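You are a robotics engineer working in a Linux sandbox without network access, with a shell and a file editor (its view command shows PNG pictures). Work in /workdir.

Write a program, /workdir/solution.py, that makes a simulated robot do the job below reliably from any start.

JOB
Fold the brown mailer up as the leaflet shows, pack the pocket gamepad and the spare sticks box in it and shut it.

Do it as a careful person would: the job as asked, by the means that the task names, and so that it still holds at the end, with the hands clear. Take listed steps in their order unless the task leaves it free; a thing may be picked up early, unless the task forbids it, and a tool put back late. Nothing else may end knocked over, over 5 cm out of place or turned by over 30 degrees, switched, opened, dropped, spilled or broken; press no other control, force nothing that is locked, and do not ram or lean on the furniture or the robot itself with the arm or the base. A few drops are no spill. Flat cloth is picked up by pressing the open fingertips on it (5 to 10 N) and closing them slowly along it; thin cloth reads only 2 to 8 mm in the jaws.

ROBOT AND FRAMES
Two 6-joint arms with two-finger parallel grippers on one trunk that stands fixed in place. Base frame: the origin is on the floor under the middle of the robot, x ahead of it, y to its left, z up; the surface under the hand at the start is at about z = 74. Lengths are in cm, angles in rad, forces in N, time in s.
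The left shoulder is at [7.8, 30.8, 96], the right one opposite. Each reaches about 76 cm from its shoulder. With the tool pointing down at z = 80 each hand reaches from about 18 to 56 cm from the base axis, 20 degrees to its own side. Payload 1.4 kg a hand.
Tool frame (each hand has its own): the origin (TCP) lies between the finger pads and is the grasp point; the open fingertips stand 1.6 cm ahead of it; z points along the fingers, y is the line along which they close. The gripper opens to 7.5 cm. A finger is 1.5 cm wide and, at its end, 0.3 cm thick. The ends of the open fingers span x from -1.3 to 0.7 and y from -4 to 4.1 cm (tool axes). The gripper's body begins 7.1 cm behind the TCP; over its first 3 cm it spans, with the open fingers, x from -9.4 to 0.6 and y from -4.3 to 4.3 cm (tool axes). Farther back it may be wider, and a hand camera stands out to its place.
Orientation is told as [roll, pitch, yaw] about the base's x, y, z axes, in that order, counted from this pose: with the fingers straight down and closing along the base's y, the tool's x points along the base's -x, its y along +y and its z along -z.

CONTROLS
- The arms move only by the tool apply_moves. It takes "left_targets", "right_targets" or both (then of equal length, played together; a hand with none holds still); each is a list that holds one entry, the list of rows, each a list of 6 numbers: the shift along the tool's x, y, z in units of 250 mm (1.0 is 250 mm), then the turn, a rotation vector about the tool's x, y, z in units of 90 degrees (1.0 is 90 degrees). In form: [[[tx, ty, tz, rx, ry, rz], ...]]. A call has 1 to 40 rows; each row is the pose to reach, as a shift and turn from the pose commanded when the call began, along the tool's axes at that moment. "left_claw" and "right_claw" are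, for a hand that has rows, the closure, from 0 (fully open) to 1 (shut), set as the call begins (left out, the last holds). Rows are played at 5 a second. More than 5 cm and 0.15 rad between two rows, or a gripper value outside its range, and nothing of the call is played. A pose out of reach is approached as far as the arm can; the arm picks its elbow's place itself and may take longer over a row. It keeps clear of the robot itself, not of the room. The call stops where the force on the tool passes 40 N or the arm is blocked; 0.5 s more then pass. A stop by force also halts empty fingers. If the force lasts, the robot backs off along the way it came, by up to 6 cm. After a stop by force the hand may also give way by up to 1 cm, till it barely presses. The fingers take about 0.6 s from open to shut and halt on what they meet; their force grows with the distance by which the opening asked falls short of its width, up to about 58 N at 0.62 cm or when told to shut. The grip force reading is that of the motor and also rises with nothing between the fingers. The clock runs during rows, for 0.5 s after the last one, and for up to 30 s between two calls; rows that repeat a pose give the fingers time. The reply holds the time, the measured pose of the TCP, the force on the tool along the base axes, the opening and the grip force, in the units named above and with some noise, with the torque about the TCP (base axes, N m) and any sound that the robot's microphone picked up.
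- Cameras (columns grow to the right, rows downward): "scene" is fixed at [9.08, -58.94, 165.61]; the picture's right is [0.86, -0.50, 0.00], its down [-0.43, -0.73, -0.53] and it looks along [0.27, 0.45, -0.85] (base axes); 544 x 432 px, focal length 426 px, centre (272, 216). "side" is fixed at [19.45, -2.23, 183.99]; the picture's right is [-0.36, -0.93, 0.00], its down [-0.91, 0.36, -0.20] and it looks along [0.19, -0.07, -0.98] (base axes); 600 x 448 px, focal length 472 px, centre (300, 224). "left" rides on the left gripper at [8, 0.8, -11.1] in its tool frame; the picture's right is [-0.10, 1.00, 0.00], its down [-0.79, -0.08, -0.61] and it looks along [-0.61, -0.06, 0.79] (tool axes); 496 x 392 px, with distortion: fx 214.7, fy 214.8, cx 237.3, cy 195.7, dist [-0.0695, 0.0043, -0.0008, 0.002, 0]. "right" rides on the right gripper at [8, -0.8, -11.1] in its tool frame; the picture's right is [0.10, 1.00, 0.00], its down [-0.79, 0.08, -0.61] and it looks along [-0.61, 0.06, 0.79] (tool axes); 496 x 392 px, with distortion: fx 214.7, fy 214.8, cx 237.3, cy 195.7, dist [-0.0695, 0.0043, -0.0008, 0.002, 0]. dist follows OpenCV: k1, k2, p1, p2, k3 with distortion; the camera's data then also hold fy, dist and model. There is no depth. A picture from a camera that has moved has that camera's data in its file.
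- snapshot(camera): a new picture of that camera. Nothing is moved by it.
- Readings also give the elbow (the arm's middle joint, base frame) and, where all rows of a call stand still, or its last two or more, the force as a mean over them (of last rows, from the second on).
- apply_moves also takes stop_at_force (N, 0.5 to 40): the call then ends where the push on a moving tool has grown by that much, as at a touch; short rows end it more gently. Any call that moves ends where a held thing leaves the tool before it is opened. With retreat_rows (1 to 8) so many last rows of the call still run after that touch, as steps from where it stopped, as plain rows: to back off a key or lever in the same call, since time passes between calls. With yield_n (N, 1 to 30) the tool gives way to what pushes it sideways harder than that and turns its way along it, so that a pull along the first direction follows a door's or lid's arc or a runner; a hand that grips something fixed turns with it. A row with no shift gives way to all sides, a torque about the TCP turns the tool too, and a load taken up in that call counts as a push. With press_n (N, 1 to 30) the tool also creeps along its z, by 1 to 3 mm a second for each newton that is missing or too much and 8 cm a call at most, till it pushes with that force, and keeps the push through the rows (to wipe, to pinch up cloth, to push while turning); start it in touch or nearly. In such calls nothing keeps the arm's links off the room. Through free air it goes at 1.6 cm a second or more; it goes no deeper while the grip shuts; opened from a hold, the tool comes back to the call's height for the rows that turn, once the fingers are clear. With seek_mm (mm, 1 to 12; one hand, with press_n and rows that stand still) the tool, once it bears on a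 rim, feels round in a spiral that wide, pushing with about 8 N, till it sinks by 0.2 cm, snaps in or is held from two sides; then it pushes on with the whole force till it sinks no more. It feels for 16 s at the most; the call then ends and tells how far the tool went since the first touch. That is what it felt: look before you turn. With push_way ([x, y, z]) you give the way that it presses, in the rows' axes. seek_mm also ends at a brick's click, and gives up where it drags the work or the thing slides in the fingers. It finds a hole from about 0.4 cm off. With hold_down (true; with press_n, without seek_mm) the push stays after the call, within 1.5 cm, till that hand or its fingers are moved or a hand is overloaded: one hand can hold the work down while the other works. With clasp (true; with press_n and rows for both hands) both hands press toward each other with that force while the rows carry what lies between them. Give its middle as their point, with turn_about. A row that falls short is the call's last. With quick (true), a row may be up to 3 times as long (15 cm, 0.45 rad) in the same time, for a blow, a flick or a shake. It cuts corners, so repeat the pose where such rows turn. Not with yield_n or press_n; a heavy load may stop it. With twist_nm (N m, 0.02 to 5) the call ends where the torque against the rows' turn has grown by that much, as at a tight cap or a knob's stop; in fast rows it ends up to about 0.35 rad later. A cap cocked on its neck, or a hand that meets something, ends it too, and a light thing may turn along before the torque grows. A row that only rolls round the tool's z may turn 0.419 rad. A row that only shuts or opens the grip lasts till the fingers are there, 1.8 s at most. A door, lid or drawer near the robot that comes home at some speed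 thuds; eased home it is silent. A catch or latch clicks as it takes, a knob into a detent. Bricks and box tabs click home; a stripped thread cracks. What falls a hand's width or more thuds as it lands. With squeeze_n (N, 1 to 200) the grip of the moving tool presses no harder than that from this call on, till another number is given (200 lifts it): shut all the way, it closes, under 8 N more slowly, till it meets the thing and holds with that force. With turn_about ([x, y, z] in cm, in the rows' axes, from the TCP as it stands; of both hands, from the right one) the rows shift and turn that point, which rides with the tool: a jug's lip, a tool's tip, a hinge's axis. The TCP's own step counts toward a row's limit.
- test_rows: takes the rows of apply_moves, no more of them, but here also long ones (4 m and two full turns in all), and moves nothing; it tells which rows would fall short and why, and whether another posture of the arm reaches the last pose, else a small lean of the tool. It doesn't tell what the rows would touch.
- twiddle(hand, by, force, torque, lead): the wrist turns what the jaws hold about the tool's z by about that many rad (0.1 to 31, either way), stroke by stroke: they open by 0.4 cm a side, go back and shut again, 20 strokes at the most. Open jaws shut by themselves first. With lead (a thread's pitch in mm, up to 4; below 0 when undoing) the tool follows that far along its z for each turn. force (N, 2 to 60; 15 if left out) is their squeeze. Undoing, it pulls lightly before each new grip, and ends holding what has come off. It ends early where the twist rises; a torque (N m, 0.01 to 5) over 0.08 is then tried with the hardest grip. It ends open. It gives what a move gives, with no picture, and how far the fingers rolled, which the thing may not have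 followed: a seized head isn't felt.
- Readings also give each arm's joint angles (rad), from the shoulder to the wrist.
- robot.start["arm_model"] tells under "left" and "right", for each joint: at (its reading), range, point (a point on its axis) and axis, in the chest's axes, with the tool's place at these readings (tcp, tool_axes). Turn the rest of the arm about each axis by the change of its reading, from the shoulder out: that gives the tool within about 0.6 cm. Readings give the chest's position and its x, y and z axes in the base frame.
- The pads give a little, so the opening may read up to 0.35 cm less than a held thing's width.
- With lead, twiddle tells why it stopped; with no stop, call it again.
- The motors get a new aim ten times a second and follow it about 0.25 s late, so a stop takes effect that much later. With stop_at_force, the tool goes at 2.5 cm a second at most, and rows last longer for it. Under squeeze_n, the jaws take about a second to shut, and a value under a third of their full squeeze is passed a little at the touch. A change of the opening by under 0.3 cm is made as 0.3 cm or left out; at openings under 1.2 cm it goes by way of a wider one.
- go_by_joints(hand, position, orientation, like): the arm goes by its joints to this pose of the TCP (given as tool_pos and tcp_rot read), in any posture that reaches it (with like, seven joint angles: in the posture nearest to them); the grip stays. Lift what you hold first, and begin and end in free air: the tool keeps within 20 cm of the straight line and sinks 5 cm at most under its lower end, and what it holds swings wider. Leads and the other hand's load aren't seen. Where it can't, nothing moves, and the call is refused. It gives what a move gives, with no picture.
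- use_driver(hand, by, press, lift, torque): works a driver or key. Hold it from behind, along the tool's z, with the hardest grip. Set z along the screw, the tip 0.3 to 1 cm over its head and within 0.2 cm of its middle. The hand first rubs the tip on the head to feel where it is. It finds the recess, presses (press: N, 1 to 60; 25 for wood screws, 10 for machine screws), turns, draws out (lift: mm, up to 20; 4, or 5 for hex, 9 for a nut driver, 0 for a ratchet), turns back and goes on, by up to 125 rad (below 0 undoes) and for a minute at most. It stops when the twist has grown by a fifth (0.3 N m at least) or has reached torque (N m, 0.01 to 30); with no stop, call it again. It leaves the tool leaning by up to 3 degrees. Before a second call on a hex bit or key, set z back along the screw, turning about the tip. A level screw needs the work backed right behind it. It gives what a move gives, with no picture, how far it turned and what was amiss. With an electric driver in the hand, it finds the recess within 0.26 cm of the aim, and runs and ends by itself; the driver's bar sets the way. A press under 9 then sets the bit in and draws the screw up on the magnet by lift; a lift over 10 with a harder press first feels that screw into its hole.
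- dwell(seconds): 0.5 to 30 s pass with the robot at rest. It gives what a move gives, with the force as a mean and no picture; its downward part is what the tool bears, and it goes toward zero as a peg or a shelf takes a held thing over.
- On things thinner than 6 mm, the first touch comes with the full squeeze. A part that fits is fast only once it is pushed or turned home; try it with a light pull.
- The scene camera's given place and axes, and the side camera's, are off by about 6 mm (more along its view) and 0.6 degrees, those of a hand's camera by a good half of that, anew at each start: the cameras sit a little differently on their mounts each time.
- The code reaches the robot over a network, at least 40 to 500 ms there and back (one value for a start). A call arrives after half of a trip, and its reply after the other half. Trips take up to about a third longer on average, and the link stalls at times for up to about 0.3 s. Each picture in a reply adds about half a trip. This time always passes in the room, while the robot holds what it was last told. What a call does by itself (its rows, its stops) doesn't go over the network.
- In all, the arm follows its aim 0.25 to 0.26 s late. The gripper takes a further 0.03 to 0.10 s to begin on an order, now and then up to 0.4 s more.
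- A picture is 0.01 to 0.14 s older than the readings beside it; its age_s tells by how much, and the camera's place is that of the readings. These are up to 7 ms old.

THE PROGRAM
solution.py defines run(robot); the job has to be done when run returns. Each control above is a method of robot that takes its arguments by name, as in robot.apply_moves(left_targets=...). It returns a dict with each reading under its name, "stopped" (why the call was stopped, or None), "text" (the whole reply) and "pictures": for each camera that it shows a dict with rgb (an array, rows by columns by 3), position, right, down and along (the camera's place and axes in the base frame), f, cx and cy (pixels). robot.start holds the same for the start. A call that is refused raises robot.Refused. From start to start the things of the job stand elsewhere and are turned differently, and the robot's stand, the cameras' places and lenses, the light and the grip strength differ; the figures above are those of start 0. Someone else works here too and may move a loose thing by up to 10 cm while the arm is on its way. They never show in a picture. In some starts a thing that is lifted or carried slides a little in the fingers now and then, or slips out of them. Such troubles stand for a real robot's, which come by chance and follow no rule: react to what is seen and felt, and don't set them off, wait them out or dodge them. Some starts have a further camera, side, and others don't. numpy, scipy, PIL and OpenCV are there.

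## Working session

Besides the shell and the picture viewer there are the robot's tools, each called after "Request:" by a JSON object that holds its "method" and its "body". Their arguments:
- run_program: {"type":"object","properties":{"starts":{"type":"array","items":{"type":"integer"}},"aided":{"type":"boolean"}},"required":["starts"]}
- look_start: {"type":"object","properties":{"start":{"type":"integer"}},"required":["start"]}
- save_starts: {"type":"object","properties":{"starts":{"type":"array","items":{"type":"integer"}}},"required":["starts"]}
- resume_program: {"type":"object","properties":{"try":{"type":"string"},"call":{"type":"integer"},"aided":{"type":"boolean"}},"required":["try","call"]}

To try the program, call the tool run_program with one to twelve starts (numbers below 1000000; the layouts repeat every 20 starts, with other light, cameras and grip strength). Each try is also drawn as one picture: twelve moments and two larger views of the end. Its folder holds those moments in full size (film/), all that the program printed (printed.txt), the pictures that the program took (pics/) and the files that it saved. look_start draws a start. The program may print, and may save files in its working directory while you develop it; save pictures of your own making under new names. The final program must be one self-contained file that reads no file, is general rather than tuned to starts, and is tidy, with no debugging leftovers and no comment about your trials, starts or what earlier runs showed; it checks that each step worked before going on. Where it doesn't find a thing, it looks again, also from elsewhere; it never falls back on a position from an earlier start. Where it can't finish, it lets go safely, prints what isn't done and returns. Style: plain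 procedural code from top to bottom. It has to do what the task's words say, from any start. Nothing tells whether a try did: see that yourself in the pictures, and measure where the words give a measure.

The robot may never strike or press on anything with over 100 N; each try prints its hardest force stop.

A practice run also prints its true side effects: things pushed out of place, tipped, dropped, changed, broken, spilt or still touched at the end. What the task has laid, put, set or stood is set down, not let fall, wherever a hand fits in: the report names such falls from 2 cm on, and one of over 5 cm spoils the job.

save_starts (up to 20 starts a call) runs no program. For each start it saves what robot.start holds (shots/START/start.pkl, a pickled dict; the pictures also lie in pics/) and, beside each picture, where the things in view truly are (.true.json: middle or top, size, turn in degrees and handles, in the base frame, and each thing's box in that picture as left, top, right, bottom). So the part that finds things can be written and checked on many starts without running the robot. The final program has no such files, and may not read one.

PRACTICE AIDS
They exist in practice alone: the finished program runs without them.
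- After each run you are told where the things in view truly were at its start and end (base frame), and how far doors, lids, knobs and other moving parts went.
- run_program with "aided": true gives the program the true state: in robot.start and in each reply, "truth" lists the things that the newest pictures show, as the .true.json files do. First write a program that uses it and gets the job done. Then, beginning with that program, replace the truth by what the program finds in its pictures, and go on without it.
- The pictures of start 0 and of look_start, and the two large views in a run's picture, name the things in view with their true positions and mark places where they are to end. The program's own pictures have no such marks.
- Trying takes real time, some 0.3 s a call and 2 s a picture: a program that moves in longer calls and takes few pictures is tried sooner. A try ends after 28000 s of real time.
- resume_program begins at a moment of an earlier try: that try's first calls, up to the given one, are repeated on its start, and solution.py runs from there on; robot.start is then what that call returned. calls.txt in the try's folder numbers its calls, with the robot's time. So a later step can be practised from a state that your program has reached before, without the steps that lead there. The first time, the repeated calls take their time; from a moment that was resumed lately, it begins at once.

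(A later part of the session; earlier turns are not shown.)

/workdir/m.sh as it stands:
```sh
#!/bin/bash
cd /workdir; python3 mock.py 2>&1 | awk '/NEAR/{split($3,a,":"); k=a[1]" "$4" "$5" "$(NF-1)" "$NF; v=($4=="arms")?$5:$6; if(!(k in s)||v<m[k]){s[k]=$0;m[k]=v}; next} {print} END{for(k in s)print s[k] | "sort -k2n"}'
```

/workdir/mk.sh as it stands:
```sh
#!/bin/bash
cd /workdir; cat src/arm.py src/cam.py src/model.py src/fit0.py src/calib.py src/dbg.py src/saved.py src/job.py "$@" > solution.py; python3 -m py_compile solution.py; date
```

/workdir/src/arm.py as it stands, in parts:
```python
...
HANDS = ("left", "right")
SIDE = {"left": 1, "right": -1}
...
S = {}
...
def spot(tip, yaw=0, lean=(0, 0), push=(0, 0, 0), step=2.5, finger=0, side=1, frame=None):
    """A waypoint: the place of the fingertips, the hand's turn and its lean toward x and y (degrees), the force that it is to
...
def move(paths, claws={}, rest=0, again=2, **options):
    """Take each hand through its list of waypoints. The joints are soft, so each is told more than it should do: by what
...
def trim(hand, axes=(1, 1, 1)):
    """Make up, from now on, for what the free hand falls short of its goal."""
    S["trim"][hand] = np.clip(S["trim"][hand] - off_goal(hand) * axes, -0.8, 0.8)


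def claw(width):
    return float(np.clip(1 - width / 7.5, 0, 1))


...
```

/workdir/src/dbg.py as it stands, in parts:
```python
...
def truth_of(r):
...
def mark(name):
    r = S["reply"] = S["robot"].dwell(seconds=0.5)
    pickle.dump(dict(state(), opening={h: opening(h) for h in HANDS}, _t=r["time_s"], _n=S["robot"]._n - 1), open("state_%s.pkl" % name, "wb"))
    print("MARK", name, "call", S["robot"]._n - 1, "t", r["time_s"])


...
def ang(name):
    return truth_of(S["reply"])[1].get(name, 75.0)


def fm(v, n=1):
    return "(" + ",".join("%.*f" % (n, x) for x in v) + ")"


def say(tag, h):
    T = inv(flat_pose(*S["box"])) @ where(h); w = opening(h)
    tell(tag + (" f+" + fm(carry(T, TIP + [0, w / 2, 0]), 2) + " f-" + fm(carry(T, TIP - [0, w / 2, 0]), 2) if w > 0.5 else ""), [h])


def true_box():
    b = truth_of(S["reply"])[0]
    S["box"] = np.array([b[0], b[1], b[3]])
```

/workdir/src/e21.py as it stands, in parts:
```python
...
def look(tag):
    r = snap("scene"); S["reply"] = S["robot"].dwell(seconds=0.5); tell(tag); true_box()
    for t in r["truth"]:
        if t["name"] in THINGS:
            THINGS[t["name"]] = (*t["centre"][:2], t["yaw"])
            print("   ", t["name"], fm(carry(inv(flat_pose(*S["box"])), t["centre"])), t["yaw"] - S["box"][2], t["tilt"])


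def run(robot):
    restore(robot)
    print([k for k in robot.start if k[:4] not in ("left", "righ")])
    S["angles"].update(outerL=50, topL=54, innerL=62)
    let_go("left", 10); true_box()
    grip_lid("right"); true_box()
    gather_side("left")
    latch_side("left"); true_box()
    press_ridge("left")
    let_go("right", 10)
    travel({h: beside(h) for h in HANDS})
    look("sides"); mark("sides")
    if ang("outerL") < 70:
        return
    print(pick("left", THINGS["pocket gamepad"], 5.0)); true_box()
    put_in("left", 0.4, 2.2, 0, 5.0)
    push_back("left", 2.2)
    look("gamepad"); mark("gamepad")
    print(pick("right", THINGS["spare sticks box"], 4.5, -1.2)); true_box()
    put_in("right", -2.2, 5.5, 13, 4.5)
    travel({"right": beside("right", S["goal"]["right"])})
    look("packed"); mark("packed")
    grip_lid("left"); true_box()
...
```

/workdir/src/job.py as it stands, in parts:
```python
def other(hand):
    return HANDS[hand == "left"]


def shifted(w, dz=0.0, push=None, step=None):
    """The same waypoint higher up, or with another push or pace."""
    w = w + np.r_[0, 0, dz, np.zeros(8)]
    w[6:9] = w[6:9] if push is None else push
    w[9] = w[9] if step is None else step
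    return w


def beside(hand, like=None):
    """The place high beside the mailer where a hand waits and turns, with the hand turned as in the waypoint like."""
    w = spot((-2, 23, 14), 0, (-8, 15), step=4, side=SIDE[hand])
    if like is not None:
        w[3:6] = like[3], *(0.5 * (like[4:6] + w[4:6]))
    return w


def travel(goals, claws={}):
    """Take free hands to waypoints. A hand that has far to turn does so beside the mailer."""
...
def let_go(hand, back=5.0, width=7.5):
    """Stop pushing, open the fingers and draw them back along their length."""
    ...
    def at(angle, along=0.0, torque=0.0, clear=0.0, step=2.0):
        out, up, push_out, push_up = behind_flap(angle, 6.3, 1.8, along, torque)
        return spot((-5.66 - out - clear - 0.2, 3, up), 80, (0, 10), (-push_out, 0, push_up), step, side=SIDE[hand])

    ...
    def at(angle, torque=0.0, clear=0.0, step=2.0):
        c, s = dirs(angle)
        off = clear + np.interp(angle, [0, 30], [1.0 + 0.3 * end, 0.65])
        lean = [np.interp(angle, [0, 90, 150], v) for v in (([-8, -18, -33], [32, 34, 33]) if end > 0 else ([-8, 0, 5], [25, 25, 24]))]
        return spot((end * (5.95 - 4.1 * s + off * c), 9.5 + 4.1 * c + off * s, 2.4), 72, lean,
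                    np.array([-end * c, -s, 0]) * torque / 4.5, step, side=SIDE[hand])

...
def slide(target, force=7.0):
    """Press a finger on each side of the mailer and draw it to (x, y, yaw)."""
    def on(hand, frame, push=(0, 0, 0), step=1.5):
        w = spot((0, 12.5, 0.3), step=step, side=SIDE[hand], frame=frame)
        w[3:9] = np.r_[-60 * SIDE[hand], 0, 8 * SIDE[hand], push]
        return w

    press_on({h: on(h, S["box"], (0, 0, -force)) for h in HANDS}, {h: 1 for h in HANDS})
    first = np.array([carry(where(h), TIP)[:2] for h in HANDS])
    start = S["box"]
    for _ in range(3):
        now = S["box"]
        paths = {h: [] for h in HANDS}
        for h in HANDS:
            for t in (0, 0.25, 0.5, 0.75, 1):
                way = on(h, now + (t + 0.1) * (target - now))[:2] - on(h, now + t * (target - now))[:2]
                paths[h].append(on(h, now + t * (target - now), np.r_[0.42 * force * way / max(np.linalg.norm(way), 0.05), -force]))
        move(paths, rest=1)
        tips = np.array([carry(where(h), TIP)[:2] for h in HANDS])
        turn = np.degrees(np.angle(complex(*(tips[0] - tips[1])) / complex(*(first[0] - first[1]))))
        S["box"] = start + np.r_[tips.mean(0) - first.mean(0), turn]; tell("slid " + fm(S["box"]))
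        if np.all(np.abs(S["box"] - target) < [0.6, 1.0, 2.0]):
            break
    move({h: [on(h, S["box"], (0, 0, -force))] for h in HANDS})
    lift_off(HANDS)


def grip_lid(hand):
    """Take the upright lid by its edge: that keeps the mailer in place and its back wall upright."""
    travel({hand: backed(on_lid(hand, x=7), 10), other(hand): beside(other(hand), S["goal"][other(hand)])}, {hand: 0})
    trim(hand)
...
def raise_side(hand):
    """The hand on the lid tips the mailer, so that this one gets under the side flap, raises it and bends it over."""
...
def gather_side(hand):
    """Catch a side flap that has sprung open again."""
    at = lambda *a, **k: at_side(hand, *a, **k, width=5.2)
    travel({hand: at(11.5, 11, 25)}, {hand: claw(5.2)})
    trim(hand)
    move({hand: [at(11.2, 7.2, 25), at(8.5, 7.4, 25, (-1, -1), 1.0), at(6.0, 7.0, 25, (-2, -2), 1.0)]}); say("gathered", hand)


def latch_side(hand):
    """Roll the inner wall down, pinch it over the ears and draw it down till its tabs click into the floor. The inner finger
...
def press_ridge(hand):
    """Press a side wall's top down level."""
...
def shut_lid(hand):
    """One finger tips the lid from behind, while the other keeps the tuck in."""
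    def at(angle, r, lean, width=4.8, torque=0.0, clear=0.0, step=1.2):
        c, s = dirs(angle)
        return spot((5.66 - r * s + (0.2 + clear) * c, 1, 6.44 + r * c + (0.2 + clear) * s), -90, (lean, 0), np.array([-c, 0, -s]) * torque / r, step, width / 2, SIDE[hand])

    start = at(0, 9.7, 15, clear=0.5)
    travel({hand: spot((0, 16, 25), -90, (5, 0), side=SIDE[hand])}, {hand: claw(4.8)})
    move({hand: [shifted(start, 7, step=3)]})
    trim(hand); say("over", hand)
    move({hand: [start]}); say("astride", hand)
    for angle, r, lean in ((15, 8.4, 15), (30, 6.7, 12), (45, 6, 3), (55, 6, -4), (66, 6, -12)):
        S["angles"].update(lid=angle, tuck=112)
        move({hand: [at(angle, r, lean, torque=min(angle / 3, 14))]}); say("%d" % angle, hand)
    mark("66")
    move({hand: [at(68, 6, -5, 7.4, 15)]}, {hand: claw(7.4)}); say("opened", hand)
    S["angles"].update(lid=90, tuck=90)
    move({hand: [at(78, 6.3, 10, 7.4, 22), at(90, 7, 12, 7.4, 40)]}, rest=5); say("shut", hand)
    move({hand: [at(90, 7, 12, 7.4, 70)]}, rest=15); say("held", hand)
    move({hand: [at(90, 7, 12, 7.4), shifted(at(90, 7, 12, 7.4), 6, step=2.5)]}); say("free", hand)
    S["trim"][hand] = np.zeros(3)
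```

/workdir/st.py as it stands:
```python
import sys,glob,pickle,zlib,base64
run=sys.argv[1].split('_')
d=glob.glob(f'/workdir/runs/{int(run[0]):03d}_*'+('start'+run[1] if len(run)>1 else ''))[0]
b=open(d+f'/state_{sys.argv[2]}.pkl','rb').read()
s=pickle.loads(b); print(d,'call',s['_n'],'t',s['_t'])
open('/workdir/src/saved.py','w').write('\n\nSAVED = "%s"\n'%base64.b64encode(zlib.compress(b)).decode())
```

```bash
cd /workdir && python3 - <<'E'
import re
s=open('src/job.py').read()
s=s.replace('''    start = at(0, 9.7, 15, clear=0.5)
    travel({hand: spot((0, 16, 25), -90, (5, 0), side=SIDE[hand])}, {hand: claw(4.8)})
    move({hand: [shifted(start, 7, step=3)]})''','''    start = at(0, 9.7, 10, clear=0.5)
    travel({hand: spot((2, 16, 22), -90, (0, 5), side=SIDE[hand])}, {hand: claw(4.8)})
    move({hand: [at(0, 14.5, 0, clear=0.8, step=3)]})''')
s=s.replace("((15, 8.4, 15), (30","((15, 8.4, 13), (30")
open('src/job.py','w').write(s)
E
./mk.sh src/e21.py && ./m.sh
```

```text
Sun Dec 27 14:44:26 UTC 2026
mock ok: time 205 calls 108
  NEAR 2 let_go:628<run:998 left card 0.1 f2+1 tuck
  NEAR 8 grip_lid:810<run:999 right card 0.1 f1-1 wingR
  NEAR 10 travel:596<gather_side:853 right card 0.1 f1-1 wingR
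  NEAR 11 gather_side:855<run:1000 right card 0.1 f1-1 wingR
  NEAR 12 latch_side:863<run:1001 right card 0.1 f1-1 wingR
  NEAR 16 latch_side:868<run:1001 left trunk 0.8 caml
  NEAR 17 latch_side:868<run:1001 left trunk 0.1 caml
  NEAR 18 latch_side:868<run:1001 left trunk 0.0 caml
  NEAR 19 let_go:628<latch_side:873 left trunk 1.0 caml
  NEAR 19 let_go:628<latch_side:873 right card 0.1 f1-1 wingR
  NEAR 22 press_ridge:882<run:1002 right card 0.1 f1-1 wingR
  NEAR 37 put_in:908<run:1009 left card 0.7 f2+1 tuck
  NEAR 38 put_in:910<run:1009 left card 0.0 f1+1 lid
  NEAR 39 put_in:911<run:1009 left card 0.1 f2+1 lid
  NEAR 41 push_back:918<run:1010 left card 0.1 j6 tuck
  NEAR 52 put_in:908<run:1013 right card 0.7 f1-1 tuck
  NEAR 53 put_in:910<run:1013 right card 0.0 f1-1 lid
  NEAR 54 put_in:911<run:1013 right card 0.1 j6 lid
  NEAR 55 put_in:912<run:1013 right card 0.0 j6 tuck
  NEAR 63 grip_lid:810<run:1016 left card 0.1 f1+1 wingL
  NEAR 65 travel:596<fold_tuck:929 left card 0.1 f1+1 wingL
  NEAR 66 fold_tuck:930<run:1017 left card 0.1 f1+1 wingL
  NEAR 67 fold_tuck:932<run:1017 right card 0.1 f1-1 tuck
  NEAR 70 fold_wing:945<run:1018 left card 0.1 f1+1 wingL
  NEAR 72 fold_wing:948<run:1018 right card 0.2 f2+1 wingR
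  NEAR 74 let_go:628<run:1019 left card 0.2 f1-1 wingL
  NEAR 86 fold_wing:948<run:1022 left card 0.2 f2-1 wingL
  NEAR 93 shut_lid:970<run:1024 left card 0.2 f1-1 tuck
```

Request:
{"method": "resume_program", "body": {"try": "051_start12", "call": 231, "aided": true}}

```text
start 12: the program ran to its end; ended at 491 s after 29 calls; force stops 0; side effects: none; picture: runs/052_start12/film.png
truly, at the start (base frame, cm): brown mailer middle [32.8, -0.5, 74.1], turned -87.0 degrees; pocket gamepad middle [43.8, 21.8, 74.8], turned -158.0 degrees; brown mailer inside top [33.2, -0.5, 74.3], turned -87.0 degrees; spare sticks box middle [45.4, -32.0, 75.0], turned -119.0 degrees; brown mailer right wall top middle [33.5, -17.0, 74.1], turned to 0.0 degrees (shut 90.0, open 0.0); brown mailer right inner wall middle [33.6, -20.4, 74.1], turned to 0.0 degrees (shut 90.0, open 0.0); brown mailer left wall top middle [32.0, 15.9, 74.1], turned to 0.0 degrees (shut 90.0, open 0.0); brown mailer right outer wall middle [33.3, -13.5, 74.1], turned to -0.0 degrees (shut 90.0, open 0.0); brown mailer left inner wall middle [31.9, 19.4, 74.1], turned to 0.0 degrees (shut 90.0, open 0.0); brown mailer left outer wall middle [32.2, 12.5, 74.1], turned to -0.0 degrees (shut 90.0, open 0.0); brown mailer left back ear middle [40.9, 11.8, 74.1], turned to 0.0 degrees (shut 90.0, open 0.0); brown mailer right back ear middle [41.9, -12.1, 74.1], turned to 0.0 degrees (shut 90.0, open 0.0); brown mailer right front ear middle [24.6, -12.9, 74.1], turned to -0.0 degrees (shut 90.0, open 0.0); brown mailer left front ear middle [23.6, 11.1, 74.1], turned to -0.0 degrees (shut 90.0, open 0.0); brown mailer left lid wing middle [49.8, 11.3, 74.1], turned to 0.0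 degrees (shut 90.0, open 0.0); brown mailer right lid wing middle [50.7, -10.8, 74.1], turned to 0.0 degrees (shut 90.0, open 0.0)
truly, at the end (base frame, cm): brown mailer middle [36.6, -3.6, 74.1], turned -86.0 degrees; pocket gamepad middle [46.7, 22.2, 74.8], turned -157.0 degrees; brown mailer inside top [37.0, -3.6, 74.3], turned -86.0 degrees; spare sticks box middle [45.4, -32.0, 75.0], turned -119.0 degrees; brown mailer left inner wall middle [35.5, 10.7, 80.0], turned to 62.7 degrees (shut 90.0, open 0.0); brown mailer left wall top middle [35.4, 12.1, 77.0], turned to 33.0 degrees (shut 90.0, open 0.0); brown mailer left lid wing middle [41.1, 7.8, 86.0], turned to -1.3 degrees (shut 90.0, open 0.0); brown mailer right lid wing middle [42.8, -14.2, 86.0], turned to -1.4 degrees (shut 90.0, open 0.0); brown mailer right wall top middle [37.3, -13.1, 80.5], turned to 90.4 degrees (shut 90.0, open 0.0); brown mailer left outer wall middle [35.6, 9.0, 75.5], turned to 24.3 degrees (shut 90.0, open 0.0); brown mailer left front ear middle [32.7, 5.7, 77.1], turned to 87.2 degrees (shut 90.0, open 0.0); brown mailer right outer wall middle [37.4, -13.5, 77.3], turned to 89.6 degrees (shut 90.0, open 0.0); brown mailer left back ear middle [38.9, 6.1, 77.1], turned to 88.2 degrees (shut 90.0, open 0.0); brown mailer right front ear middle [34.2, -13.4, 77.1], turned to 89.5 degrees (shut 90.0, open 0.0); brown mailer right inner wall middle [37.3, -12.8, 77.3], turned to 88.9 degrees (shut 90.0, open 0.0); brown mailer lid middle [41.9, -3.2, 85.9], turned to 1.5 degrees (shut 90.0, open 0.0)
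truly, parts that move: brown mailer right wall top turns from 90 (shut) to 0 (open) degrees: 0 at the start, 0 to 92 on the way, 90.4 at the end; brown mailer right inner wall turns from 90 (shut) to 0 (open) degrees: 0 at the start, 0 to 110.5 on the way, 88.9 at the end; brown mailer left wall top turns from 90 (shut) to 0 (open) degrees: 0 at the start, 0 to 61 on the way, 33 at the end; brown mailer right outer wall turns from 90 (shut) to 0 (open) degrees: -0 at the start, -0 to 90 on the way, 89.6 at the end; brown mailer left inner wall turns from 90 (shut) to 0 (open) degrees: 0 at the start, 0 to 109 on the way, 62.7 at the end; brown mailer left outer wall turns from 90 (shut) to 0 (open) degrees: -0 at the start, -0 to 84.3 on the way, 24.3 at the end; brown mailer left back ear turns from 90 (shut) to 0 (open) degrees: 0 at the start, 0 to 96.6 on the way, 88.2 at the end; brown mailer right back ear turns from 90 (shut) to 0 (open) degrees: 0 at the start, 0 to 0 on the way, 0 at the end
l(-2.9,8.8,6.6) off(-0.1,1.9,-0.3) F(2,3,6) w4.03 g7
95 f+(-2.79,11.75,5.62) f-(-2.86,9.05,6.69) t=461 (36.1,-3.9,5.0,0.0) backL=88 frontL=117 innerL=109 innerR=88 outerL=65 outerR=90 topL=8 topR=91 | l(-2.9,9.1,6.7) off(0.0,1.4,-0.0) F(1,-0,7) w2.90 g11
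156 f+(-2.85,10.17,6.50) f-(-2.90,7.33,6.55) t=463 (36.1,-3.9,5.0,0.0) backL=89 front=91 frontL=147 innerL=86 innerR=89 outerL=81 outerR=90 topL=26 topR=91 | l(-2.9,7.4,6.5) off(0.1,-0.2,3.7) F(-4,7,26) w2.84 g6
pinch f+(-2.94,9.77,6.57) f-(-2.95,7.53,6.65) t=465 (36.1,-3.9,5.0,0.0) backL=89 front=91 frontL=147 innerL=108 innerR=89 outerL=84 outerR=90 topL=3 topR=91 | l(-2.9,8.7,6.6) off(0.1,-0.8,3.8) F(-4,4,22) w2.24 g58
drag f+(-3.16,10.01,6.08) f-(-3.17,7.70,6.14) t=467 (36.1,-3.9,5.0,0.0) backL=89 front=91 frontL=147 innerL=98 innerR=89 outerL=84 outerR=90 topL=14 topR=91 | l(-3.2,8.9,6.1) off(-0.1,-0.6,3.3) F(-3,3,32) w2.31 g12
move cut short: left hand out of reach, approached as far as the arm can: row 1 (row 1: the arm would meet the robot's body; short by 0.5 cm and 0.017 rad)
drag f+(-3.19,10.14,5.81) f-(-3.20,7.83,5.87) t=468 (36.1,-3.9,5.0,0.0) backL=89 front=91 frontL=147 innerL=98 innerR=89 outerL=84 outerR=90 topL=14 topR=91 | l(-3.2,9.0,5.8) off(0.0,0.0,0.0) F(-2,2,34) w2.31 g12
move cut short: left hand out of reach, approached as far as the arm can: row 1 (row 1: the arm would meet the robot's body; short by 3.2 cm and 0.07 rad)
drag f+(-3.17,10.09,5.81) f-(-3.18,7.78,5.87) t=469 (36.1,-3.9,5.0,0.0) backL=89 front=91 frontL=146 innerL=98 innerR=89 outerL=84 outerR=90 topL=14 topR=91 | l(-3.2,8.9,5.8) off(0.0,0.0,0.0) F(-2,2,32) w2.31 g12
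free f+(-6.49,13.56,6.89) f-(-6.48,10.54,6.53) t=471 (35.9,-3.8,5.0,0.0) back=89 backL=88 frontL=89 innerL=66 innerR=89 outerL=51 outerR=90 topL=37 topR=91 | l(-6.5,12.1,6.7) off(-1.8,2.8,-5.9) F(2,-1,-1) w3.04 g0
move cut short: left hand out of reach, approached as far as the arm can: row 6 (row 6: the arm would meet the robot's body; short by 0.9 cm and 0.017 rad)
pressed t=475 (36.0,-3.8,5.0,0.0) back=89 backL=83 frontL=87 innerL=99 innerR=89 outerR=90 topL=61 topR=91 | l(-7.2,14.8,0.1) off(0.0,0.0,0.0) F(-0,-1,2)
sides t=490 (36.6,-3.6,4.0,0.0) backL=88 frontL=87 frontR=90 innerL=63 innerR=89 outerL=24 outerR=90 topL=33 topR=90 | l(-1.2,22.4,13.4) off(-0.1,0.2,-0.6) F(-1,-0,-2) r(-2.2,-23.0,13.8) off(-0.2,-0.1,-0.2) F(3,-1,0) w7.49 g0
    pocket gamepad (11.9,25.0,0.8) -161.0 0
    spare sticks box (6.8,-28.9,1.0) -123.0 0
MARK sides call 29 t 490.9
```

```bash
cd /workdir && cat runs/052_start12/printed.txt | cut -c1-260; ls runs/052_start12 runs/052_start12/film; grep -n "sideL\|80 f\|3.9 f\|95 f\|156 f\|pinch\|drag" runs/051_start12/printed.txt | cut -c1-260
```

```text
['stopped', 'text', 'time_s', 'chest position', 'chest axes', 'truth', 'pictures', 'arm_model']
gripped t=450 (35.8,-3.4,5.0,0.0) back=89 frontR=90 innerL=62 innerR=88 outerL=48 outerR=90 topL=54 topR=91 | r(5.4,-7.9,11.5) off(-0.1,-0.1,-0.0) F(3,-0,0) w0.23 g59
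held t=451 (35.7,-3.3,5.0,0.0) back=89 frontR=90 innerL=62 innerR=88 outerL=48 outerR=90 topL=54 topR=91 | r(5.4,-7.9,11.4) off(-0.1,-0.1,-0.1) F(1,-2,9) w0.23 g58
gathered f+(-2.99,13.27,4.93) f-(-3.14,8.35,6.64) t=458 (36.1,-3.9,5.0,0.0) backL=88 frontL=90 innerL=64 innerR=88 outerL=50 outerR=90 topL=56 topR=91 | l(-3.1,8.4,6.6) off(-0.3,2.3,-0.4) F(-5,13,14) w5.21 g2
3.9 f+(-2.83,12.52,5.25) f-(-2.93,8.74,6.65) t=459 (36.1,-3.9,5.0,0.0) backL=97 frontL=101 innerL=82 innerR=88 outerL=58 outerR=90 topL=36 topR=91 | l(-2.9,8.8,6.6) off(-0.1,1.9,-0.3) F(2,3,6) w4.03 g7
95 f+(-2.79,11.75,5.62) f-(-2.86,9.05,6.69) t=461 (36.1,-3.9,5.0,0.0) backL=88 frontL=117 innerL=109 innerR=88 outerL=65 outerR=90 topL=8 topR=91 | l(-2.9,9.1,6.7) off(0.0,1.4,-0.0) F(1,-0,7) w2.90 g11
156 f+(-2.85,10.17,6.50) f-(-2.90,7.33,6.55) t=463 (36.1,-3.9,5.0,0.0) backL=89 front=91 frontL=147 innerL=86 innerR=89 outerL=81 outerR=90 topL=26 topR=91 | l(-2.9,7.4,6.5) off(0.1,-0.2,3.7) F(-4,7,26) w2.84 g6
pinch f+(-2.94,9.77,6.57) f-(-2.95,7.53,6.65) t=465 (36.1,-3.9,5.0,0.0) backL=89 front=91 frontL=147 innerL=108 innerR=89 outerL=84 outerR=90 topL=3 topR=91 | l(-2.9,8.7,6.6) off(0.1,-0.8,3.8) F(-4,4,22) w2.24 g58
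drag f+(-3.16,10.01,6.08) f-(-3.17,7.70,6.14) t=467 (36.1,-3.9,5.0,0.0) backL=89 front=91 frontL=147 innerL=98 innerR=89 outerL=84 outerR=90 topL=14 topR=91 | l(-3.2,8.9,6.1) off(-0.1,-0.6,3.3) F(-3,3,32) w2.31 g12
move cut short: left hand out of reach, approached as far as the arm can: row 1 (row 1: the arm would meet the robot's body; short by 0.5 cm and 0.017 rad)
drag f+(-3.19,10.14,5.81) f-(-3.20,7.83,5.87) t=468 (36.1,-3.9,5.0,0.0) backL=89 front=91 frontL=147 innerL=98 innerR=89 outerL=84 outerR=90 topL=14 topR=91 | l(-3.2,9.0,5.8) off(0.0,0.0,0.0) F(-2,2,34) w2.31 g12
move cut short: left hand out of reach, approached as far as the arm can: row 1 (row 1: the arm would meet the robot's body; short by 3.2 cm and 0.07 rad)
drag f+(-3.17,10.09,5.81) f-(-3.18,7.78,5.87) t=469 (36.1,-3.9,5.0,0.0) backL=89 front=91 frontL=146 innerL=98 innerR=89 outerL=84 outerR=90 topL=14 topR=91 | l(-3.2,8.9,5.8) off(0.0,0.0,0.0) F(-2,2,32) w2.31 g12
free f+(-6.49,13.56,6.89) f-(-6.48,10.54,6.53) t=471 (35.9,-3.8,5.0,0.0) back=89 backL=88 frontL=89 innerL=66 innerR=89 outerL=51 outerR=90 topL=37 topR=91 | l(-6.5,12.1,6.7) off(-1.8,2.8,-5.9) F(2,-1,-1) w3.04 g0
move cut short: left hand out of reach, approached as far as the arm can: row 6 (row 6: the arm would meet the robot's body; short by 0.9 cm and 0.017 rad)
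pressed t=475 (36.0,-3.8,5.0,0.0) back=89 backL=83 frontL=87 innerL=99 innerR=89 outerR=90 topL=61 topR=91 | l(-7.2,14.8,0.1) off(0.0,0.0,0.0) F(-0,-1,2)
sides t=490 (36.6,-3.6,4.0,0.0) backL=88 frontL=87 frontR=90 innerL=63 innerR=89 outerL=24 outerR=90 topL=33 topR=90 | l(-1.2,22.4,13.4) off(-0.1,0.2,-0.6) F(-1,-0,-2) r(-2.2,-23.0,13.8) off(-0.2,-0.1,-0.2) F(3,-1,0) w7.49 g0
    pocket gamepad (11.9,25.0,0.8) -161.0 0
    spare sticks box (6.8,-28.9,1.0) -123.0 0
MARK sides call 29 t 490.9
runs/052_start12:
calls.txt
film
film.png
pics
printed.txt
snap000.pkl
solution.py
state_sides.pkl

runs/052_start12/film:
00_414s.png
01_414s.png
02_437s.png
03_437s.png
04_461s.png
05_461s.png
06_488s.png
07_488s.png
08_488s.png
09_488s.png
10_491s.png
11_491s.png
1:drag 20 0 f+(-3.55,-9.26,2.42) f-(-3.55,-10.15,2.42) t=417 (36.2,-1.6,4.0,0.0) backL=88 backR=90 front=84 frontR=90 innerL=63 innerR=110 lid=3 outerL=50 outerR=90 topL=54 topR=70 | r(-3.5,-9.7,2.4) off(-0.5,-0.3,0.0) F(1,0,0) w0.89 g22
2:drag 12 6 f+(-3.51,-9.27,2.43) f-(-3.51,-10.16,2.43) t=418 (36.2,-1.6,4.0,0.0) backL=88 backR=90 front=84 frontR=90 innerL=63 innerR=110 lid=3 outerL=50 outerR=90 topL=54 topR=70 | r(-3.5,-9.7,2.4) off(-0.5,-0.3,0.0) F(-1,-0,12) w0.89 g12
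3:drag 8 8 f+(-3.50,-9.22,2.30) f-(-3.50,-10.14,2.30) t=420 (36.2,-1.6,4.0,0.0) backL=88 backR=90 front=87 frontR=90 innerL=63 innerR=100 lid=3 outerR=90 topL=54 topR=81 | r(-3.5,-9.7,2.3) off(-0.5,-0.3,-0.1) F(0,-0,13) w0.92 g8 heard: click, click
4:drag 8 12 f+(-3.49,-9.32,1.62) f-(-3.49,-10.24,1.62) t=421 (36.2,-1.6,4.0,0.0) backL=88 backR=90 front=87 frontR=90 innerL=63 innerR=99 lid=3 outerR=90 topL=54 topR=82 | r(-3.5,-9.8,1.6) off(-0.5,-0.4,-0.8) F(2,1,12) w0.92 g8
5:drag 5 10 f+(-3.54,-9.25,1.63) f-(-3.54,-10.17,1.63) t=422 (36.2,-1.6,4.0,0.0) backL=88 backR=90 front=87 frontR=90 innerL=63 innerR=99 lid=3 outerR=90 topL=54 topR=82 | r(-3.5,-9.7,1.6) off(-0.5,-0.3,-0.8) F(0,1,5) w0.92 g8
```

View /workdir/runs/052_start12/film.png

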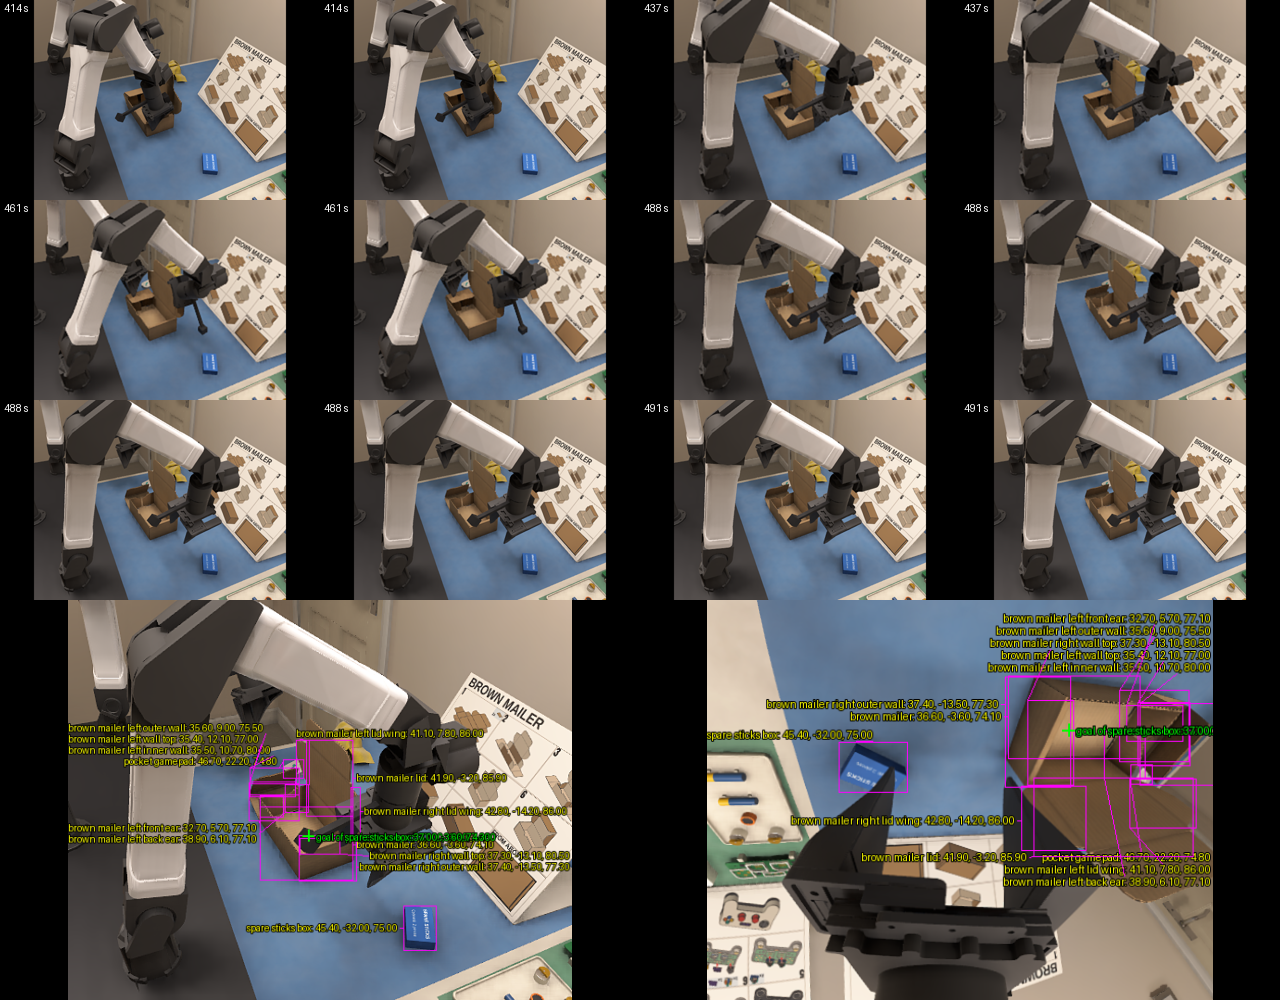

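```bash
cd /workdir && cat src/e17.py; python3 st.py 50 earsL; grep -n "MARK" runs/050_start12/printed.txt; sed -n '/MARK earsL/,$p' runs/050_start12/printed.txt | cut -c1-250
```

```text
def look(tag):
    snap("scene"); S["reply"] = S["robot"].dwell(seconds=0.5); tell(tag); true_box()


def run(robot):
    restore(robot)
    S["angles"] = dict(back=41, front=14)
    crease_front("right")
    look("front"); mark("front")
    crease_back("right")
    look("back"); mark("back")
    grip_lid("left"); true_box()
    fold_ear("right", 1); true_box()
    fold_ear("right", -1)
    let_go("left", 10)
    look("earsR"); mark("earsR")
    grip_lid("right"); true_box()
    fold_ear("left", 1); true_box()
    fold_ear("left", -1)
    right_front("left")
    look("earsL"); mark("earsL")
    roll_side("left"); true_box()
    press_ridge("left")
    let_go("right", 10)
    look("sideL"); mark("sideL")
    grip_lid("left"); true_box()
    roll_side("right"); true_box()
    press_ridge("right")
    let_go("left", 10)
    travel({h: beside(h) for h in HANDS})
    look("sideR"); mark("sideR")
/workdir/runs/050_start12 call 75 t 328.3
7:MARK front call 14 t 193.5
17:MARK back call 29 t 230.9
27:MARK earsR call 52 t 271.7
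38:MARK earsL call 75 t 328.3
52:MARK pinch call 91 t 354.9
56:MARK sideL call 102 t 372.8
72:MARK pinch call 123 t 415.2
76:MARK sideR call 135 t 436.6
MARK earsL call 75 t 328.3
tipped t=332 (36.3,-1.8,3.0,7.0) back=83 backR=91 frontL=83 frontR=82 lid=3 outerR=2 | l(-3.2,25.1,1.9) off(-0.3,0.1,-0.1) F(0,-1,2) r(5.5,-8.9,12.6) off(-0.0,-0.1,-0.4) F(-1,1,-4) w0.23 g58
under t=333 (36.6,-2.4,3.0,6.0) back=84 backL=88 backR=91 frontL=83 frontR=82 innerL=3 lid=2 outerL=6 topL=4 | l(-3.1,20.9,2.7) off(-0.1,0.2,0.1) F(1,4,-4)
down t=335 (36.4,-2.1,3.0,0.0) back=89 backL=88 backR=91 frontL=83 frontR=82 innerL=12 outerL=15 topL=13 | l(-2.9,19.9,4.3) off(0.1,0.3,0.1) F(1,4,-2) r(5.6,-8.4,11.1) off(0.2,-0.6,-0.4) F(3,-3,15) w0.23 g58
72 t=338 (36.4,-2.1,3.0,0.0) back=88 backL=88 backR=91 frontL=85 frontR=82 innerL=6 lid=2 outerL=66 topL=7 | l(-2.8,12.9,9.8) off(0.2,0.1,0.2) F(1,2,-1)
open f+(-2.57,16.73,7.74) f-(-2.86,12.04,9.91) t=340 (36.4,-2.1,3.0,0.0) back=89 backL=88 backR=91 frontL=86 frontR=82 innerL=4 lid=2 outerL=73 topL=5 | l(-2.9,12.0,9.9) off(0.1,-0.1,0.2) F(-1,0,2) w5.18 g0
80 f+(-3.03,11.38,4.65) f-(-3.27,6.63,6.72) t=342 (36.4,-2.1,3.0,0.0) back=88 backL=90 backR=91 front=82 frontL=90 innerL=24 lid=2 outerL=90 topL=70 | l(-3.3,6.6,6.7) off(-0.3,0.6,-0.6) F(1,3,6) w5.18 g0
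3.9 f+(-2.88,10.33,4.94) f-(-3.11,6.80,6.56) t=344 (36.4,-2.1,3.0,0.0) back=88 backL=90 backR=91 front=82 frontL=90 innerL=25 lid=2 outerL=90 topL=74 | l(-3.1,6.8,6.6) off(-0.1,-0.1,-0.2) F(0,-2,5) w3.89 g1
move cut short: stopped in row 2 (left hand): the held thing left the tool; the commanded pose is now the measured one
95 f+(-2.81,9.95,5.18) f-(-2.96,7.74,6.19) t=347 (36.5,-2.1,3.0,0.0) back=88 backL=89 backR=91 front=84 frontL=89 innerL=26 lid=2 outerL=88 topL=91 | l(-3.0,7.7,6.2) off(0.0,-0.1,-0.4) F(2,-4,5) w2.44 g4
127 f+(-2.98,10.21,4.31) f-(-3.12,7.67,5.33) t=349 (36.5,-2.1,3.0,0.0) back=88 backL=89 backR=91 front=84 frontL=89 innerL=42 lid=2 outerL=88 topL=93 | l(-3.1,7.7,5.3) off(-0.1,0.0,-0.2) F(0,1,5) w2.74 g1
142 f+(-3.16,9.86,3.42) f-(-3.24,7.22,4.01) t=350 (36.5,-2.1,3.0,0.0) back=88 backL=89 backR=91 front=85 frontL=90 innerL=54 lid=2 outerL=89 topL=94 | l(-3.2,7.3,4.0) off(-0.2,-0.3,-0.3) F(-2,2,4) w2.71 g1
156 f+(-3.08,9.80,2.37) f-(-3.09,7.09,2.42) t=351 (36.5,-2.1,3.0,0.0) back=88 backL=89 backR=91 front=85 frontL=90 innerL=63 lid=2 outerL=89 topL=95 | l(-3.1,7.1,2.4) off(-0.1,-0.5,-0.2) F(-2,2,3) w2.71 g0
pinch f+(-3.20,9.75,2.39) f-(-3.20,8.93,2.39) t=354 (36.4,-2.1,3.0,0.0) back=86 backL=90 backR=91 front=85 frontL=90 innerL=112 lid=5 outerL=90 topL=68 | l(-3.2,9.3,2.4) off(-0.2,-0.1,-0.0) F(2,-5,-1) w0.82 g59
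MARK pinch call 91 t 354.9
free f+(-5.03,10.99,9.00) f-(-5.03,7.95,8.98) t=358 (36.4,-2.1,3.0,0.0) back=86 backL=88 backR=91 front=84 frontL=83 innerL=62 lid=5 outerL=51 topL=53 | l(-5.0,9.5,9.0) off(0.0,0.1,-0.1) F(1,1,-3) w3.04 g0
pressed t=362 (36.3,-2.1,3.0,0.0) back=87 backL=88 backR=91 front=84 frontL=82 innerL=64 lid=4 outerL=50 topL=54 | l(-3.3,9.5,6.7) off(-0.3,0.1,0.1) F(1,0,18)
sideL t=372 (36.1,-2.0,2.0,0.0) backL=88 backR=91 frontL=83 frontR=82 innerL=63 lid=3 outerL=50 topL=54 | l(-1.9,22.3,14.0) off(-0.1,0.2,0.0) F(1,1,-2) r(5.4,-15.1,17.5) off(-0.1,0.2,-0.4) F(-0,1,-2) w7.46 g0
MARK sideL call 102 t 372.8
gripped t=382 (36.0,-2.0,3.0,0.0) back=86 backL=88 frontL=83 innerL=63 lid=4 outerL=50 topL=54 | l(5.5,7.8,11.5) off(-0.0,-0.0,-0.0) F(2,0,0) w0.23 g59
held t=384 (36.0,-2.0,3.0,0.0) back=86 backL=88 frontL=83 innerL=63 lid=4 outerL=50 topL=54 | l(5.6,7.8,11.5) off(0.1,0.1,-0.0) F(0,1,10) w0.23 g59
tipped t=390 (36.0,-1.9,4.0,8.0) back=82 backL=88 frontL=83 innerL=63 lid=2 outerL=50 topL=54 | l(5.3,8.8,12.8) off(-0.2,-0.0,-0.2) F(4,-2,-2) w0.23 g59 r(-3.4,-25.1,2.0) off(-0.4,-0.2,-0.0) F(0,-0,1)
under t=392 (36.5,-1.3,4.0,7.0) back=83 backL=88 frontR=82 innerL=63 innerR=4 lid=2 outerL=50 outerR=6 topL=54 topR=4 | r(-2.7,-20.9,2.5) off(0.3,-0.2,-0.1) F(3,-4,-3)
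down t=394 (36.2,-1.5,4.0,0.0) back=88 backL=88 frontR=82 innerL=63 innerR=10 lid=2 outerL=50 outerR=18 topL=54 topR=11 | l(5.7,8.1,11.5) off(0.2,0.3,-0.0) F(2,2,15) w0.23 g59 r(-2.9,-19.9,4.1) off(0.1,-0.3,-0.1) F(2,-2,-2)
72 t=396 (36.2,-1.5,4.0,0.0) backL=88 backR=91 frontR=85 innerL=63 innerR=6 lid=2 outerL=50 outerR=69 topL=54 topR=7 | r(-2.7,-12.8,9.5) off(0.3,0.1,-0.0) F(3,-1,-1)
open f+(-2.78,-11.95,9.70) f-(-2.51,-16.66,7.55) t=399 (36.2,-1.5,4.0,0.0) backL=88 backR=91 frontR=86 innerL=63 innerR=4 lid=2 outerL=50 outerR=76 topL=54 topR=5 | r(-2.8,-11.9,9.7) off(0.2,0.2,-0.0) F(0,1,1) w5.18 g0
80 f+(-3.17,-6.92,6.55) f-(-2.95,-11.72,4.61) t=402 (36.2,-1.5,4.0,0.0) backL=88 backR=91 front=82 frontR=90 innerL=63 innerR=35 lid=2 outerR=90 topL=54 topR=67 | r(-3.2,-6.9,6.6) off(-0.1,-0.9,-0.7) F(-1,-2,5) w5.18 g0
3.9 f+(-3.19,-7.21,6.04) f-(-3.01,-10.79,4.53) t=403 (36.2,-1.5,4.0,0.0) backL=88 backR=91 front=82 frontR=89 innerL=63 innerR=31 lid=2 outerR=88 topL=54 topR=81 | r(-3.2,-7.2,6.0) off(-0.2,-0.3,-0.8) F(1,1,5) w3.89 g0
move cut short: stopped in row 2 (right hand): the held thing left the tool; the commanded pose is now the measured one
95 f+(-3.15,-8.13,5.80) f-(-3.02,-10.37,4.83) t=406 (36.2,-1.6,4.0,0.0) backL=88 backR=91 front=83 frontR=89 innerL=63 innerR=45 lid=2 outerR=88 topL=54 topR=84 | r(-3.2,-8.1,5.8) off(-0.1,-0.3,-0.8) F(3,4,0) w2.44 g3
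127 f+(-3.53,-8.05,4.71) f-(-3.42,-10.61,3.74) t=408 (36.2,-1.6,4.0,0.0) backL=88 backR=91 front=83 frontR=89 innerL=63 innerR=61 lid=2 outerR=88 topL=54 topR=85 | r(-3.5,-8.1,4.7) off(-0.5,-0.5,-0.8) F(-0,1,4) w2.74 g1
142 f+(-3.68,-7.92,3.67) f-(-3.63,-10.31,3.18) t=410 (36.2,-1.6,4.0,0.0) backL=88 backR=91 front=83 frontR=89 innerL=63 innerR=68 lid=2 outerL=50 outerR=89 topL=54 topR=86 | r(-3.7,-7.8,3.7) off(-0.7,-0.3,-0.6) F(-2,-0,3) w2.44 g1
156 f+(-3.47,-7.82,2.38) f-(-3.47,-10.26,2.38) t=411 (36.2,-1.6,4.0,0.0) backL=88 backR=90 front=84 frontR=89 innerL=63 innerR=73 lid=2 outerL=50 outerR=89 topL=54 topR=88 | r(-3.5,-7.7,2.4) off(-0.5,-0.2,-0.2) F(-3,-3,2) w2.44 g2
pinch f+(-3.48,-9.40,2.42) f-(-3.49,-10.22,2.42) t=414 (36.2,-1.6,4.0,0.0) backL=88 backR=90 front=84 frontR=90 innerL=63 innerR=110 lid=3 outerL=50 outerR=90 topL=54 topR=70 | r(-3.5,-9.8,2.4) off(-0.5,-0.4,0.0) F(0,-0,1) w0.82 g58
MARK pinch call 123 t 415.2
free f+(-5.50,-7.95,9.15) f-(-5.49,-10.99,9.17) t=418 (36.2,-1.6,4.0,0.0) backL=88 backR=89 frontR=82 innerL=62 innerR=62 lid=3 outerL=50 outerR=51 topL=54 topR=50 | r(-5.5,-9.5,9.2) off(-0.2,0.3,0.0) F(1,0,-3) w3.04 g0
pressed t=422 (36.2,-1.6,4.0,0.0) backL=88 backR=89 front=84 frontR=82 innerL=62 innerR=68 lid=3 outerR=50 topL=54 topR=49 | r(-2.9,-9.6,6.9) off(0.1,-0.2,0.3) F(-1,0,19)
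sideR t=435 (35.1,-2.3,8.0,0.0) backL=88 backR=89 frontL=83 frontR=82 innerL=62 innerR=62 outerL=50 outerR=50 topL=54 topR=49 | l(-1.8,22.3,13.7) off(-0.4,0.1,-0.3) F(2,-1,-1) w7.49 g0 r(-1.2,-23.3,14.3) off(0.4,-0.3,0.3) F(-2,1,0)
MARK sideR call 135 t 436.6
```

```bash
cd /workdir && cat runs/051_start12/printed.txt | cut -c1-250; cat runs/052_start12/calls.txt | tail -32 | cut -c1-160
```

```text
drag 20 0 f+(-3.55,-9.26,2.42) f-(-3.55,-10.15,2.42) t=417 (36.2,-1.6,4.0,0.0) backL=88 backR=90 front=84 frontR=90 innerL=63 innerR=110 lid=3 outerL=50 outerR=90 topL=54 topR=70 | r(-3.5,-9.7,2.4) off(-0.5,-0.3,0.0) F(1,0,0) w0.89 g22
drag 12 6 f+(-3.51,-9.27,2.43) f-(-3.51,-10.16,2.43) t=418 (36.2,-1.6,4.0,0.0) backL=88 backR=90 front=84 frontR=90 innerL=63 innerR=110 lid=3 outerL=50 outerR=90 topL=54 topR=70 | r(-3.5,-9.7,2.4) off(-0.5,-0.3,0.0) F(-1,-0,12) w0.89 g12
drag 8 8 f+(-3.50,-9.22,2.30) f-(-3.50,-10.14,2.30) t=420 (36.2,-1.6,4.0,0.0) backL=88 backR=90 front=87 frontR=90 innerL=63 innerR=100 lid=3 outerR=90 topL=54 topR=81 | r(-3.5,-9.7,2.3) off(-0.5,-0.3,-0.1) F(0,-0,13) w0.92 g8 heard: click, click
drag 8 12 f+(-3.49,-9.32,1.62) f-(-3.49,-10.24,1.62) t=421 (36.2,-1.6,4.0,0.0) backL=88 backR=90 front=87 frontR=90 innerL=63 innerR=99 lid=3 outerR=90 topL=54 topR=82 | r(-3.5,-9.8,1.6) off(-0.5,-0.4,-0.8) F(2,1,12) w0.92 g8
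drag 5 10 f+(-3.54,-9.25,1.63) f-(-3.54,-10.17,1.63) t=422 (36.2,-1.6,4.0,0.0) backL=88 backR=90 front=87 frontR=90 innerL=63 innerR=99 lid=3 outerR=90 topL=54 topR=82 | r(-3.5,-9.7,1.6) off(-0.5,-0.3,-0.8) F(0,1,5) w0.92 g8
eased f+(-3.59,-9.41,1.64) f-(-3.59,-10.33,1.65) t=424 (36.2,-1.6,4.0,0.0) backL=88 backR=90 front=87 frontR=90 innerL=63 innerR=99 lid=3 outerL=49 outerR=90 topL=54 topR=82 | r(-3.6,-9.9,1.6) off(-0.6,-0.5,-0.8) F(-1,-1,-4) w0.92 g7
free f+(-5.35,-8.30,9.08) f-(-5.35,-11.34,9.09) t=427 (36.2,-1.6,4.0,0.0) backL=88 backR=90 frontR=90 innerL=63 innerR=98 lid=3 outerL=49 outerR=90 topL=54 topR=81 | r(-5.3,-9.8,9.1) off(0.1,-0.0,-0.0) F(-0,-0,-3) w3.04 g0
pressed t=431 (36.2,-1.6,4.0,0.0) backL=88 backR=90 front=88 frontR=90 innerL=63 innerR=88 lid=2 outerR=90 topL=54 topR=92 | r(-3.4,-9.5,6.6) off(-0.4,-0.2,0.0) F(2,1,20)
MARK pressed call 12 t 435.1
229 430.7 s apply_moves
230 433.8 s apply_moves
231 435.1 s dwell
232 437.1 s apply_moves
233 438.3 s apply_moves
234 439.9 s apply_moves
235 444.8 s apply_moves
236 446.4 s apply_moves
237 447.9 s apply_moves
238 449.5 s apply_moves
239 450.7 s apply_moves
240 455.5 s apply_moves
241 458.1 s apply_moves
242 459.3 s apply_moves
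243 460.6 s apply_moves
244 463.0 s apply_moves
245 465.1 s apply_moves
246 466.7 s apply_moves
247 467.7 s apply_moves
248 468.7 s apply_moves
249 469.9 s apply_moves
250 471.3 s apply_moves
251 472.7 s apply_moves
252 474.8 s apply_moves
253 479.0 s apply_moves
254 480.5 s apply_moves
255 481.7 s apply_moves
256 483.3 s apply_moves
257 487.8 s apply_moves
258 488.1 s snapshot
259 489.6 s dwell
260 490.9 s dwell
```

```bash
cd /workdir && cat >> src/dbg.py <<'E'


import sys
_send = send


def send(rows, claws, **options):
    a = truth_of(S["reply"])[0]
    done = _send(rows, claws, **options)
    b = truth_of(S["reply"])[0]
    if a is not None and b is not None and (np.linalg.norm((b - a)[:2]) > 0.35 or abs(b[3] - a[3]) > 1.5):
        f, who = sys._getframe(2), []
        while f.f_code.co_name != "run" and len(who) < 3:
            who.append("%s:%d" % (f.f_code.co_name, f.f_lineno)); f = f.f_back
        print("   MOVED", fm((b - a)[[0, 1, 3]]), "<".join(who))
    return done
E
python3 - <<'E'
s=open('src/job.py').read()
s=s.replace('''    travel({hand: at(11.5, 11, 25)}, {hand: claw(5.2)})
    trim(hand)
    move({hand: [at(11.2, 7.2, 25), at(8.5, 7.4, 25, (-1, -1), 1.0), at(6.0, 7.0, 25, (-2, -2), 1.0)]}); say("gathered", hand)''',
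'''    travel({hand: at(14.5, 10, 45)}, {hand: claw(5.2)})
    trim(hand)
    move({hand: [at(13.5, 7.6, 45), at(9, 8.1, 42, (-1, 0)), at(6.6, 8.0, 35, (-2, 0), 1.0), at(6.0, 7.5, 25, (-1, -3), 1.0)]}); say("gathered", hand)''')
open('src/job.py','w').write(s)
s=open('src/e21.py').read()
s=s.replace('''    print([k for k in robot.start if k[:4] not in ("left", "righ")])
    S["angles"].update(outerL=50, topL=54, innerL=62)
    let_go("left", 10); true_box()
    grip_lid("right"); true_box()
    gather_side("left")
    latch_side("left"); true_box()
    press_ridge("left")
    let_go("right", 10)
    travel({h: beside(h) for h in HANDS})
    look("sides"); mark("sides")
    if ang("outerL") < 70:
        return
''','''    for h in HANDS:
        if h == "right":
            grip_lid("left"); true_box()
        raise_side(h)
        latch_side(h); true_box()
        if not S["clicks"]:
            gather_side(h)
            latch_side(h); true_box()
        press_ridge(h)
        let_go(other(h), 10); true_box()
        if h == "left":
            mark("sideL")
    travel({h: beside(h) for h in HANDS})
    look("sides"); mark("sides")
    if ang("outerL") < 70 or ang("outerR") < 70:
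        return
''')
open('src/e21.py','w').write(s)
E
./mk.sh src/e21.py && ./m.sh | grep -v "wing[LR]$"; grep -n "" runs/050_start12/calls.txt | sed -n 168,174p
```

```text
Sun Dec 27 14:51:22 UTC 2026
mock ok: time 291 calls 160
  NEAR 14 latch_side:884<run:1016 left trunk 0.8 caml
  NEAR 15 latch_side:884<run:1016 left trunk 0.1 caml
  NEAR 16 latch_side:884<run:1016 left trunk 0.0 caml
  NEAR 17 let_go:644<latch_side:889 left trunk 1.1 caml
  NEAR 58 latch_side:884<run:1016 right trunk 1.3 camr
  NEAR 66 latch_side:881<run:1019 right card 0.5 j6 tuck
  NEAR 71 let_go:644<latch_side:889 right card 0.3 j6 tuck
  NEAR 89 put_in:924<run:1029 left card 0.7 f2+1 tuck
  NEAR 90 put_in:926<run:1029 left card 0.0 f1+1 lid
  NEAR 91 put_in:927<run:1029 left card 0.1 f2+1 lid
  NEAR 94 push_back:935<run:1030 left card 0.0 j6 tuck
  NEAR 104 put_in:924<run:1033 right card 0.7 f1-1 tuck
  NEAR 105 put_in:926<run:1033 right card 0.0 f1-1 lid
  NEAR 106 put_in:927<run:1033 right card 0.1 j6 lid
  NEAR 107 put_in:928<run:1033 right card 0.0 j6 tuck
  NEAR 119 fold_tuck:948<run:1037 right card 0.1 f1-1 tuck
  NEAR 145 shut_lid:986<run:1044 left card 0.2 f1-1 tuck
168:168 325.2 s apply_moves
169:169 325.5 s snapshot
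170:170 327.0 s dwell
171:171 328.3 s dwell
172:172 329.9 s apply_moves
173:173 331.5 s apply_moves
174:174 333.3 s apply_moves
```

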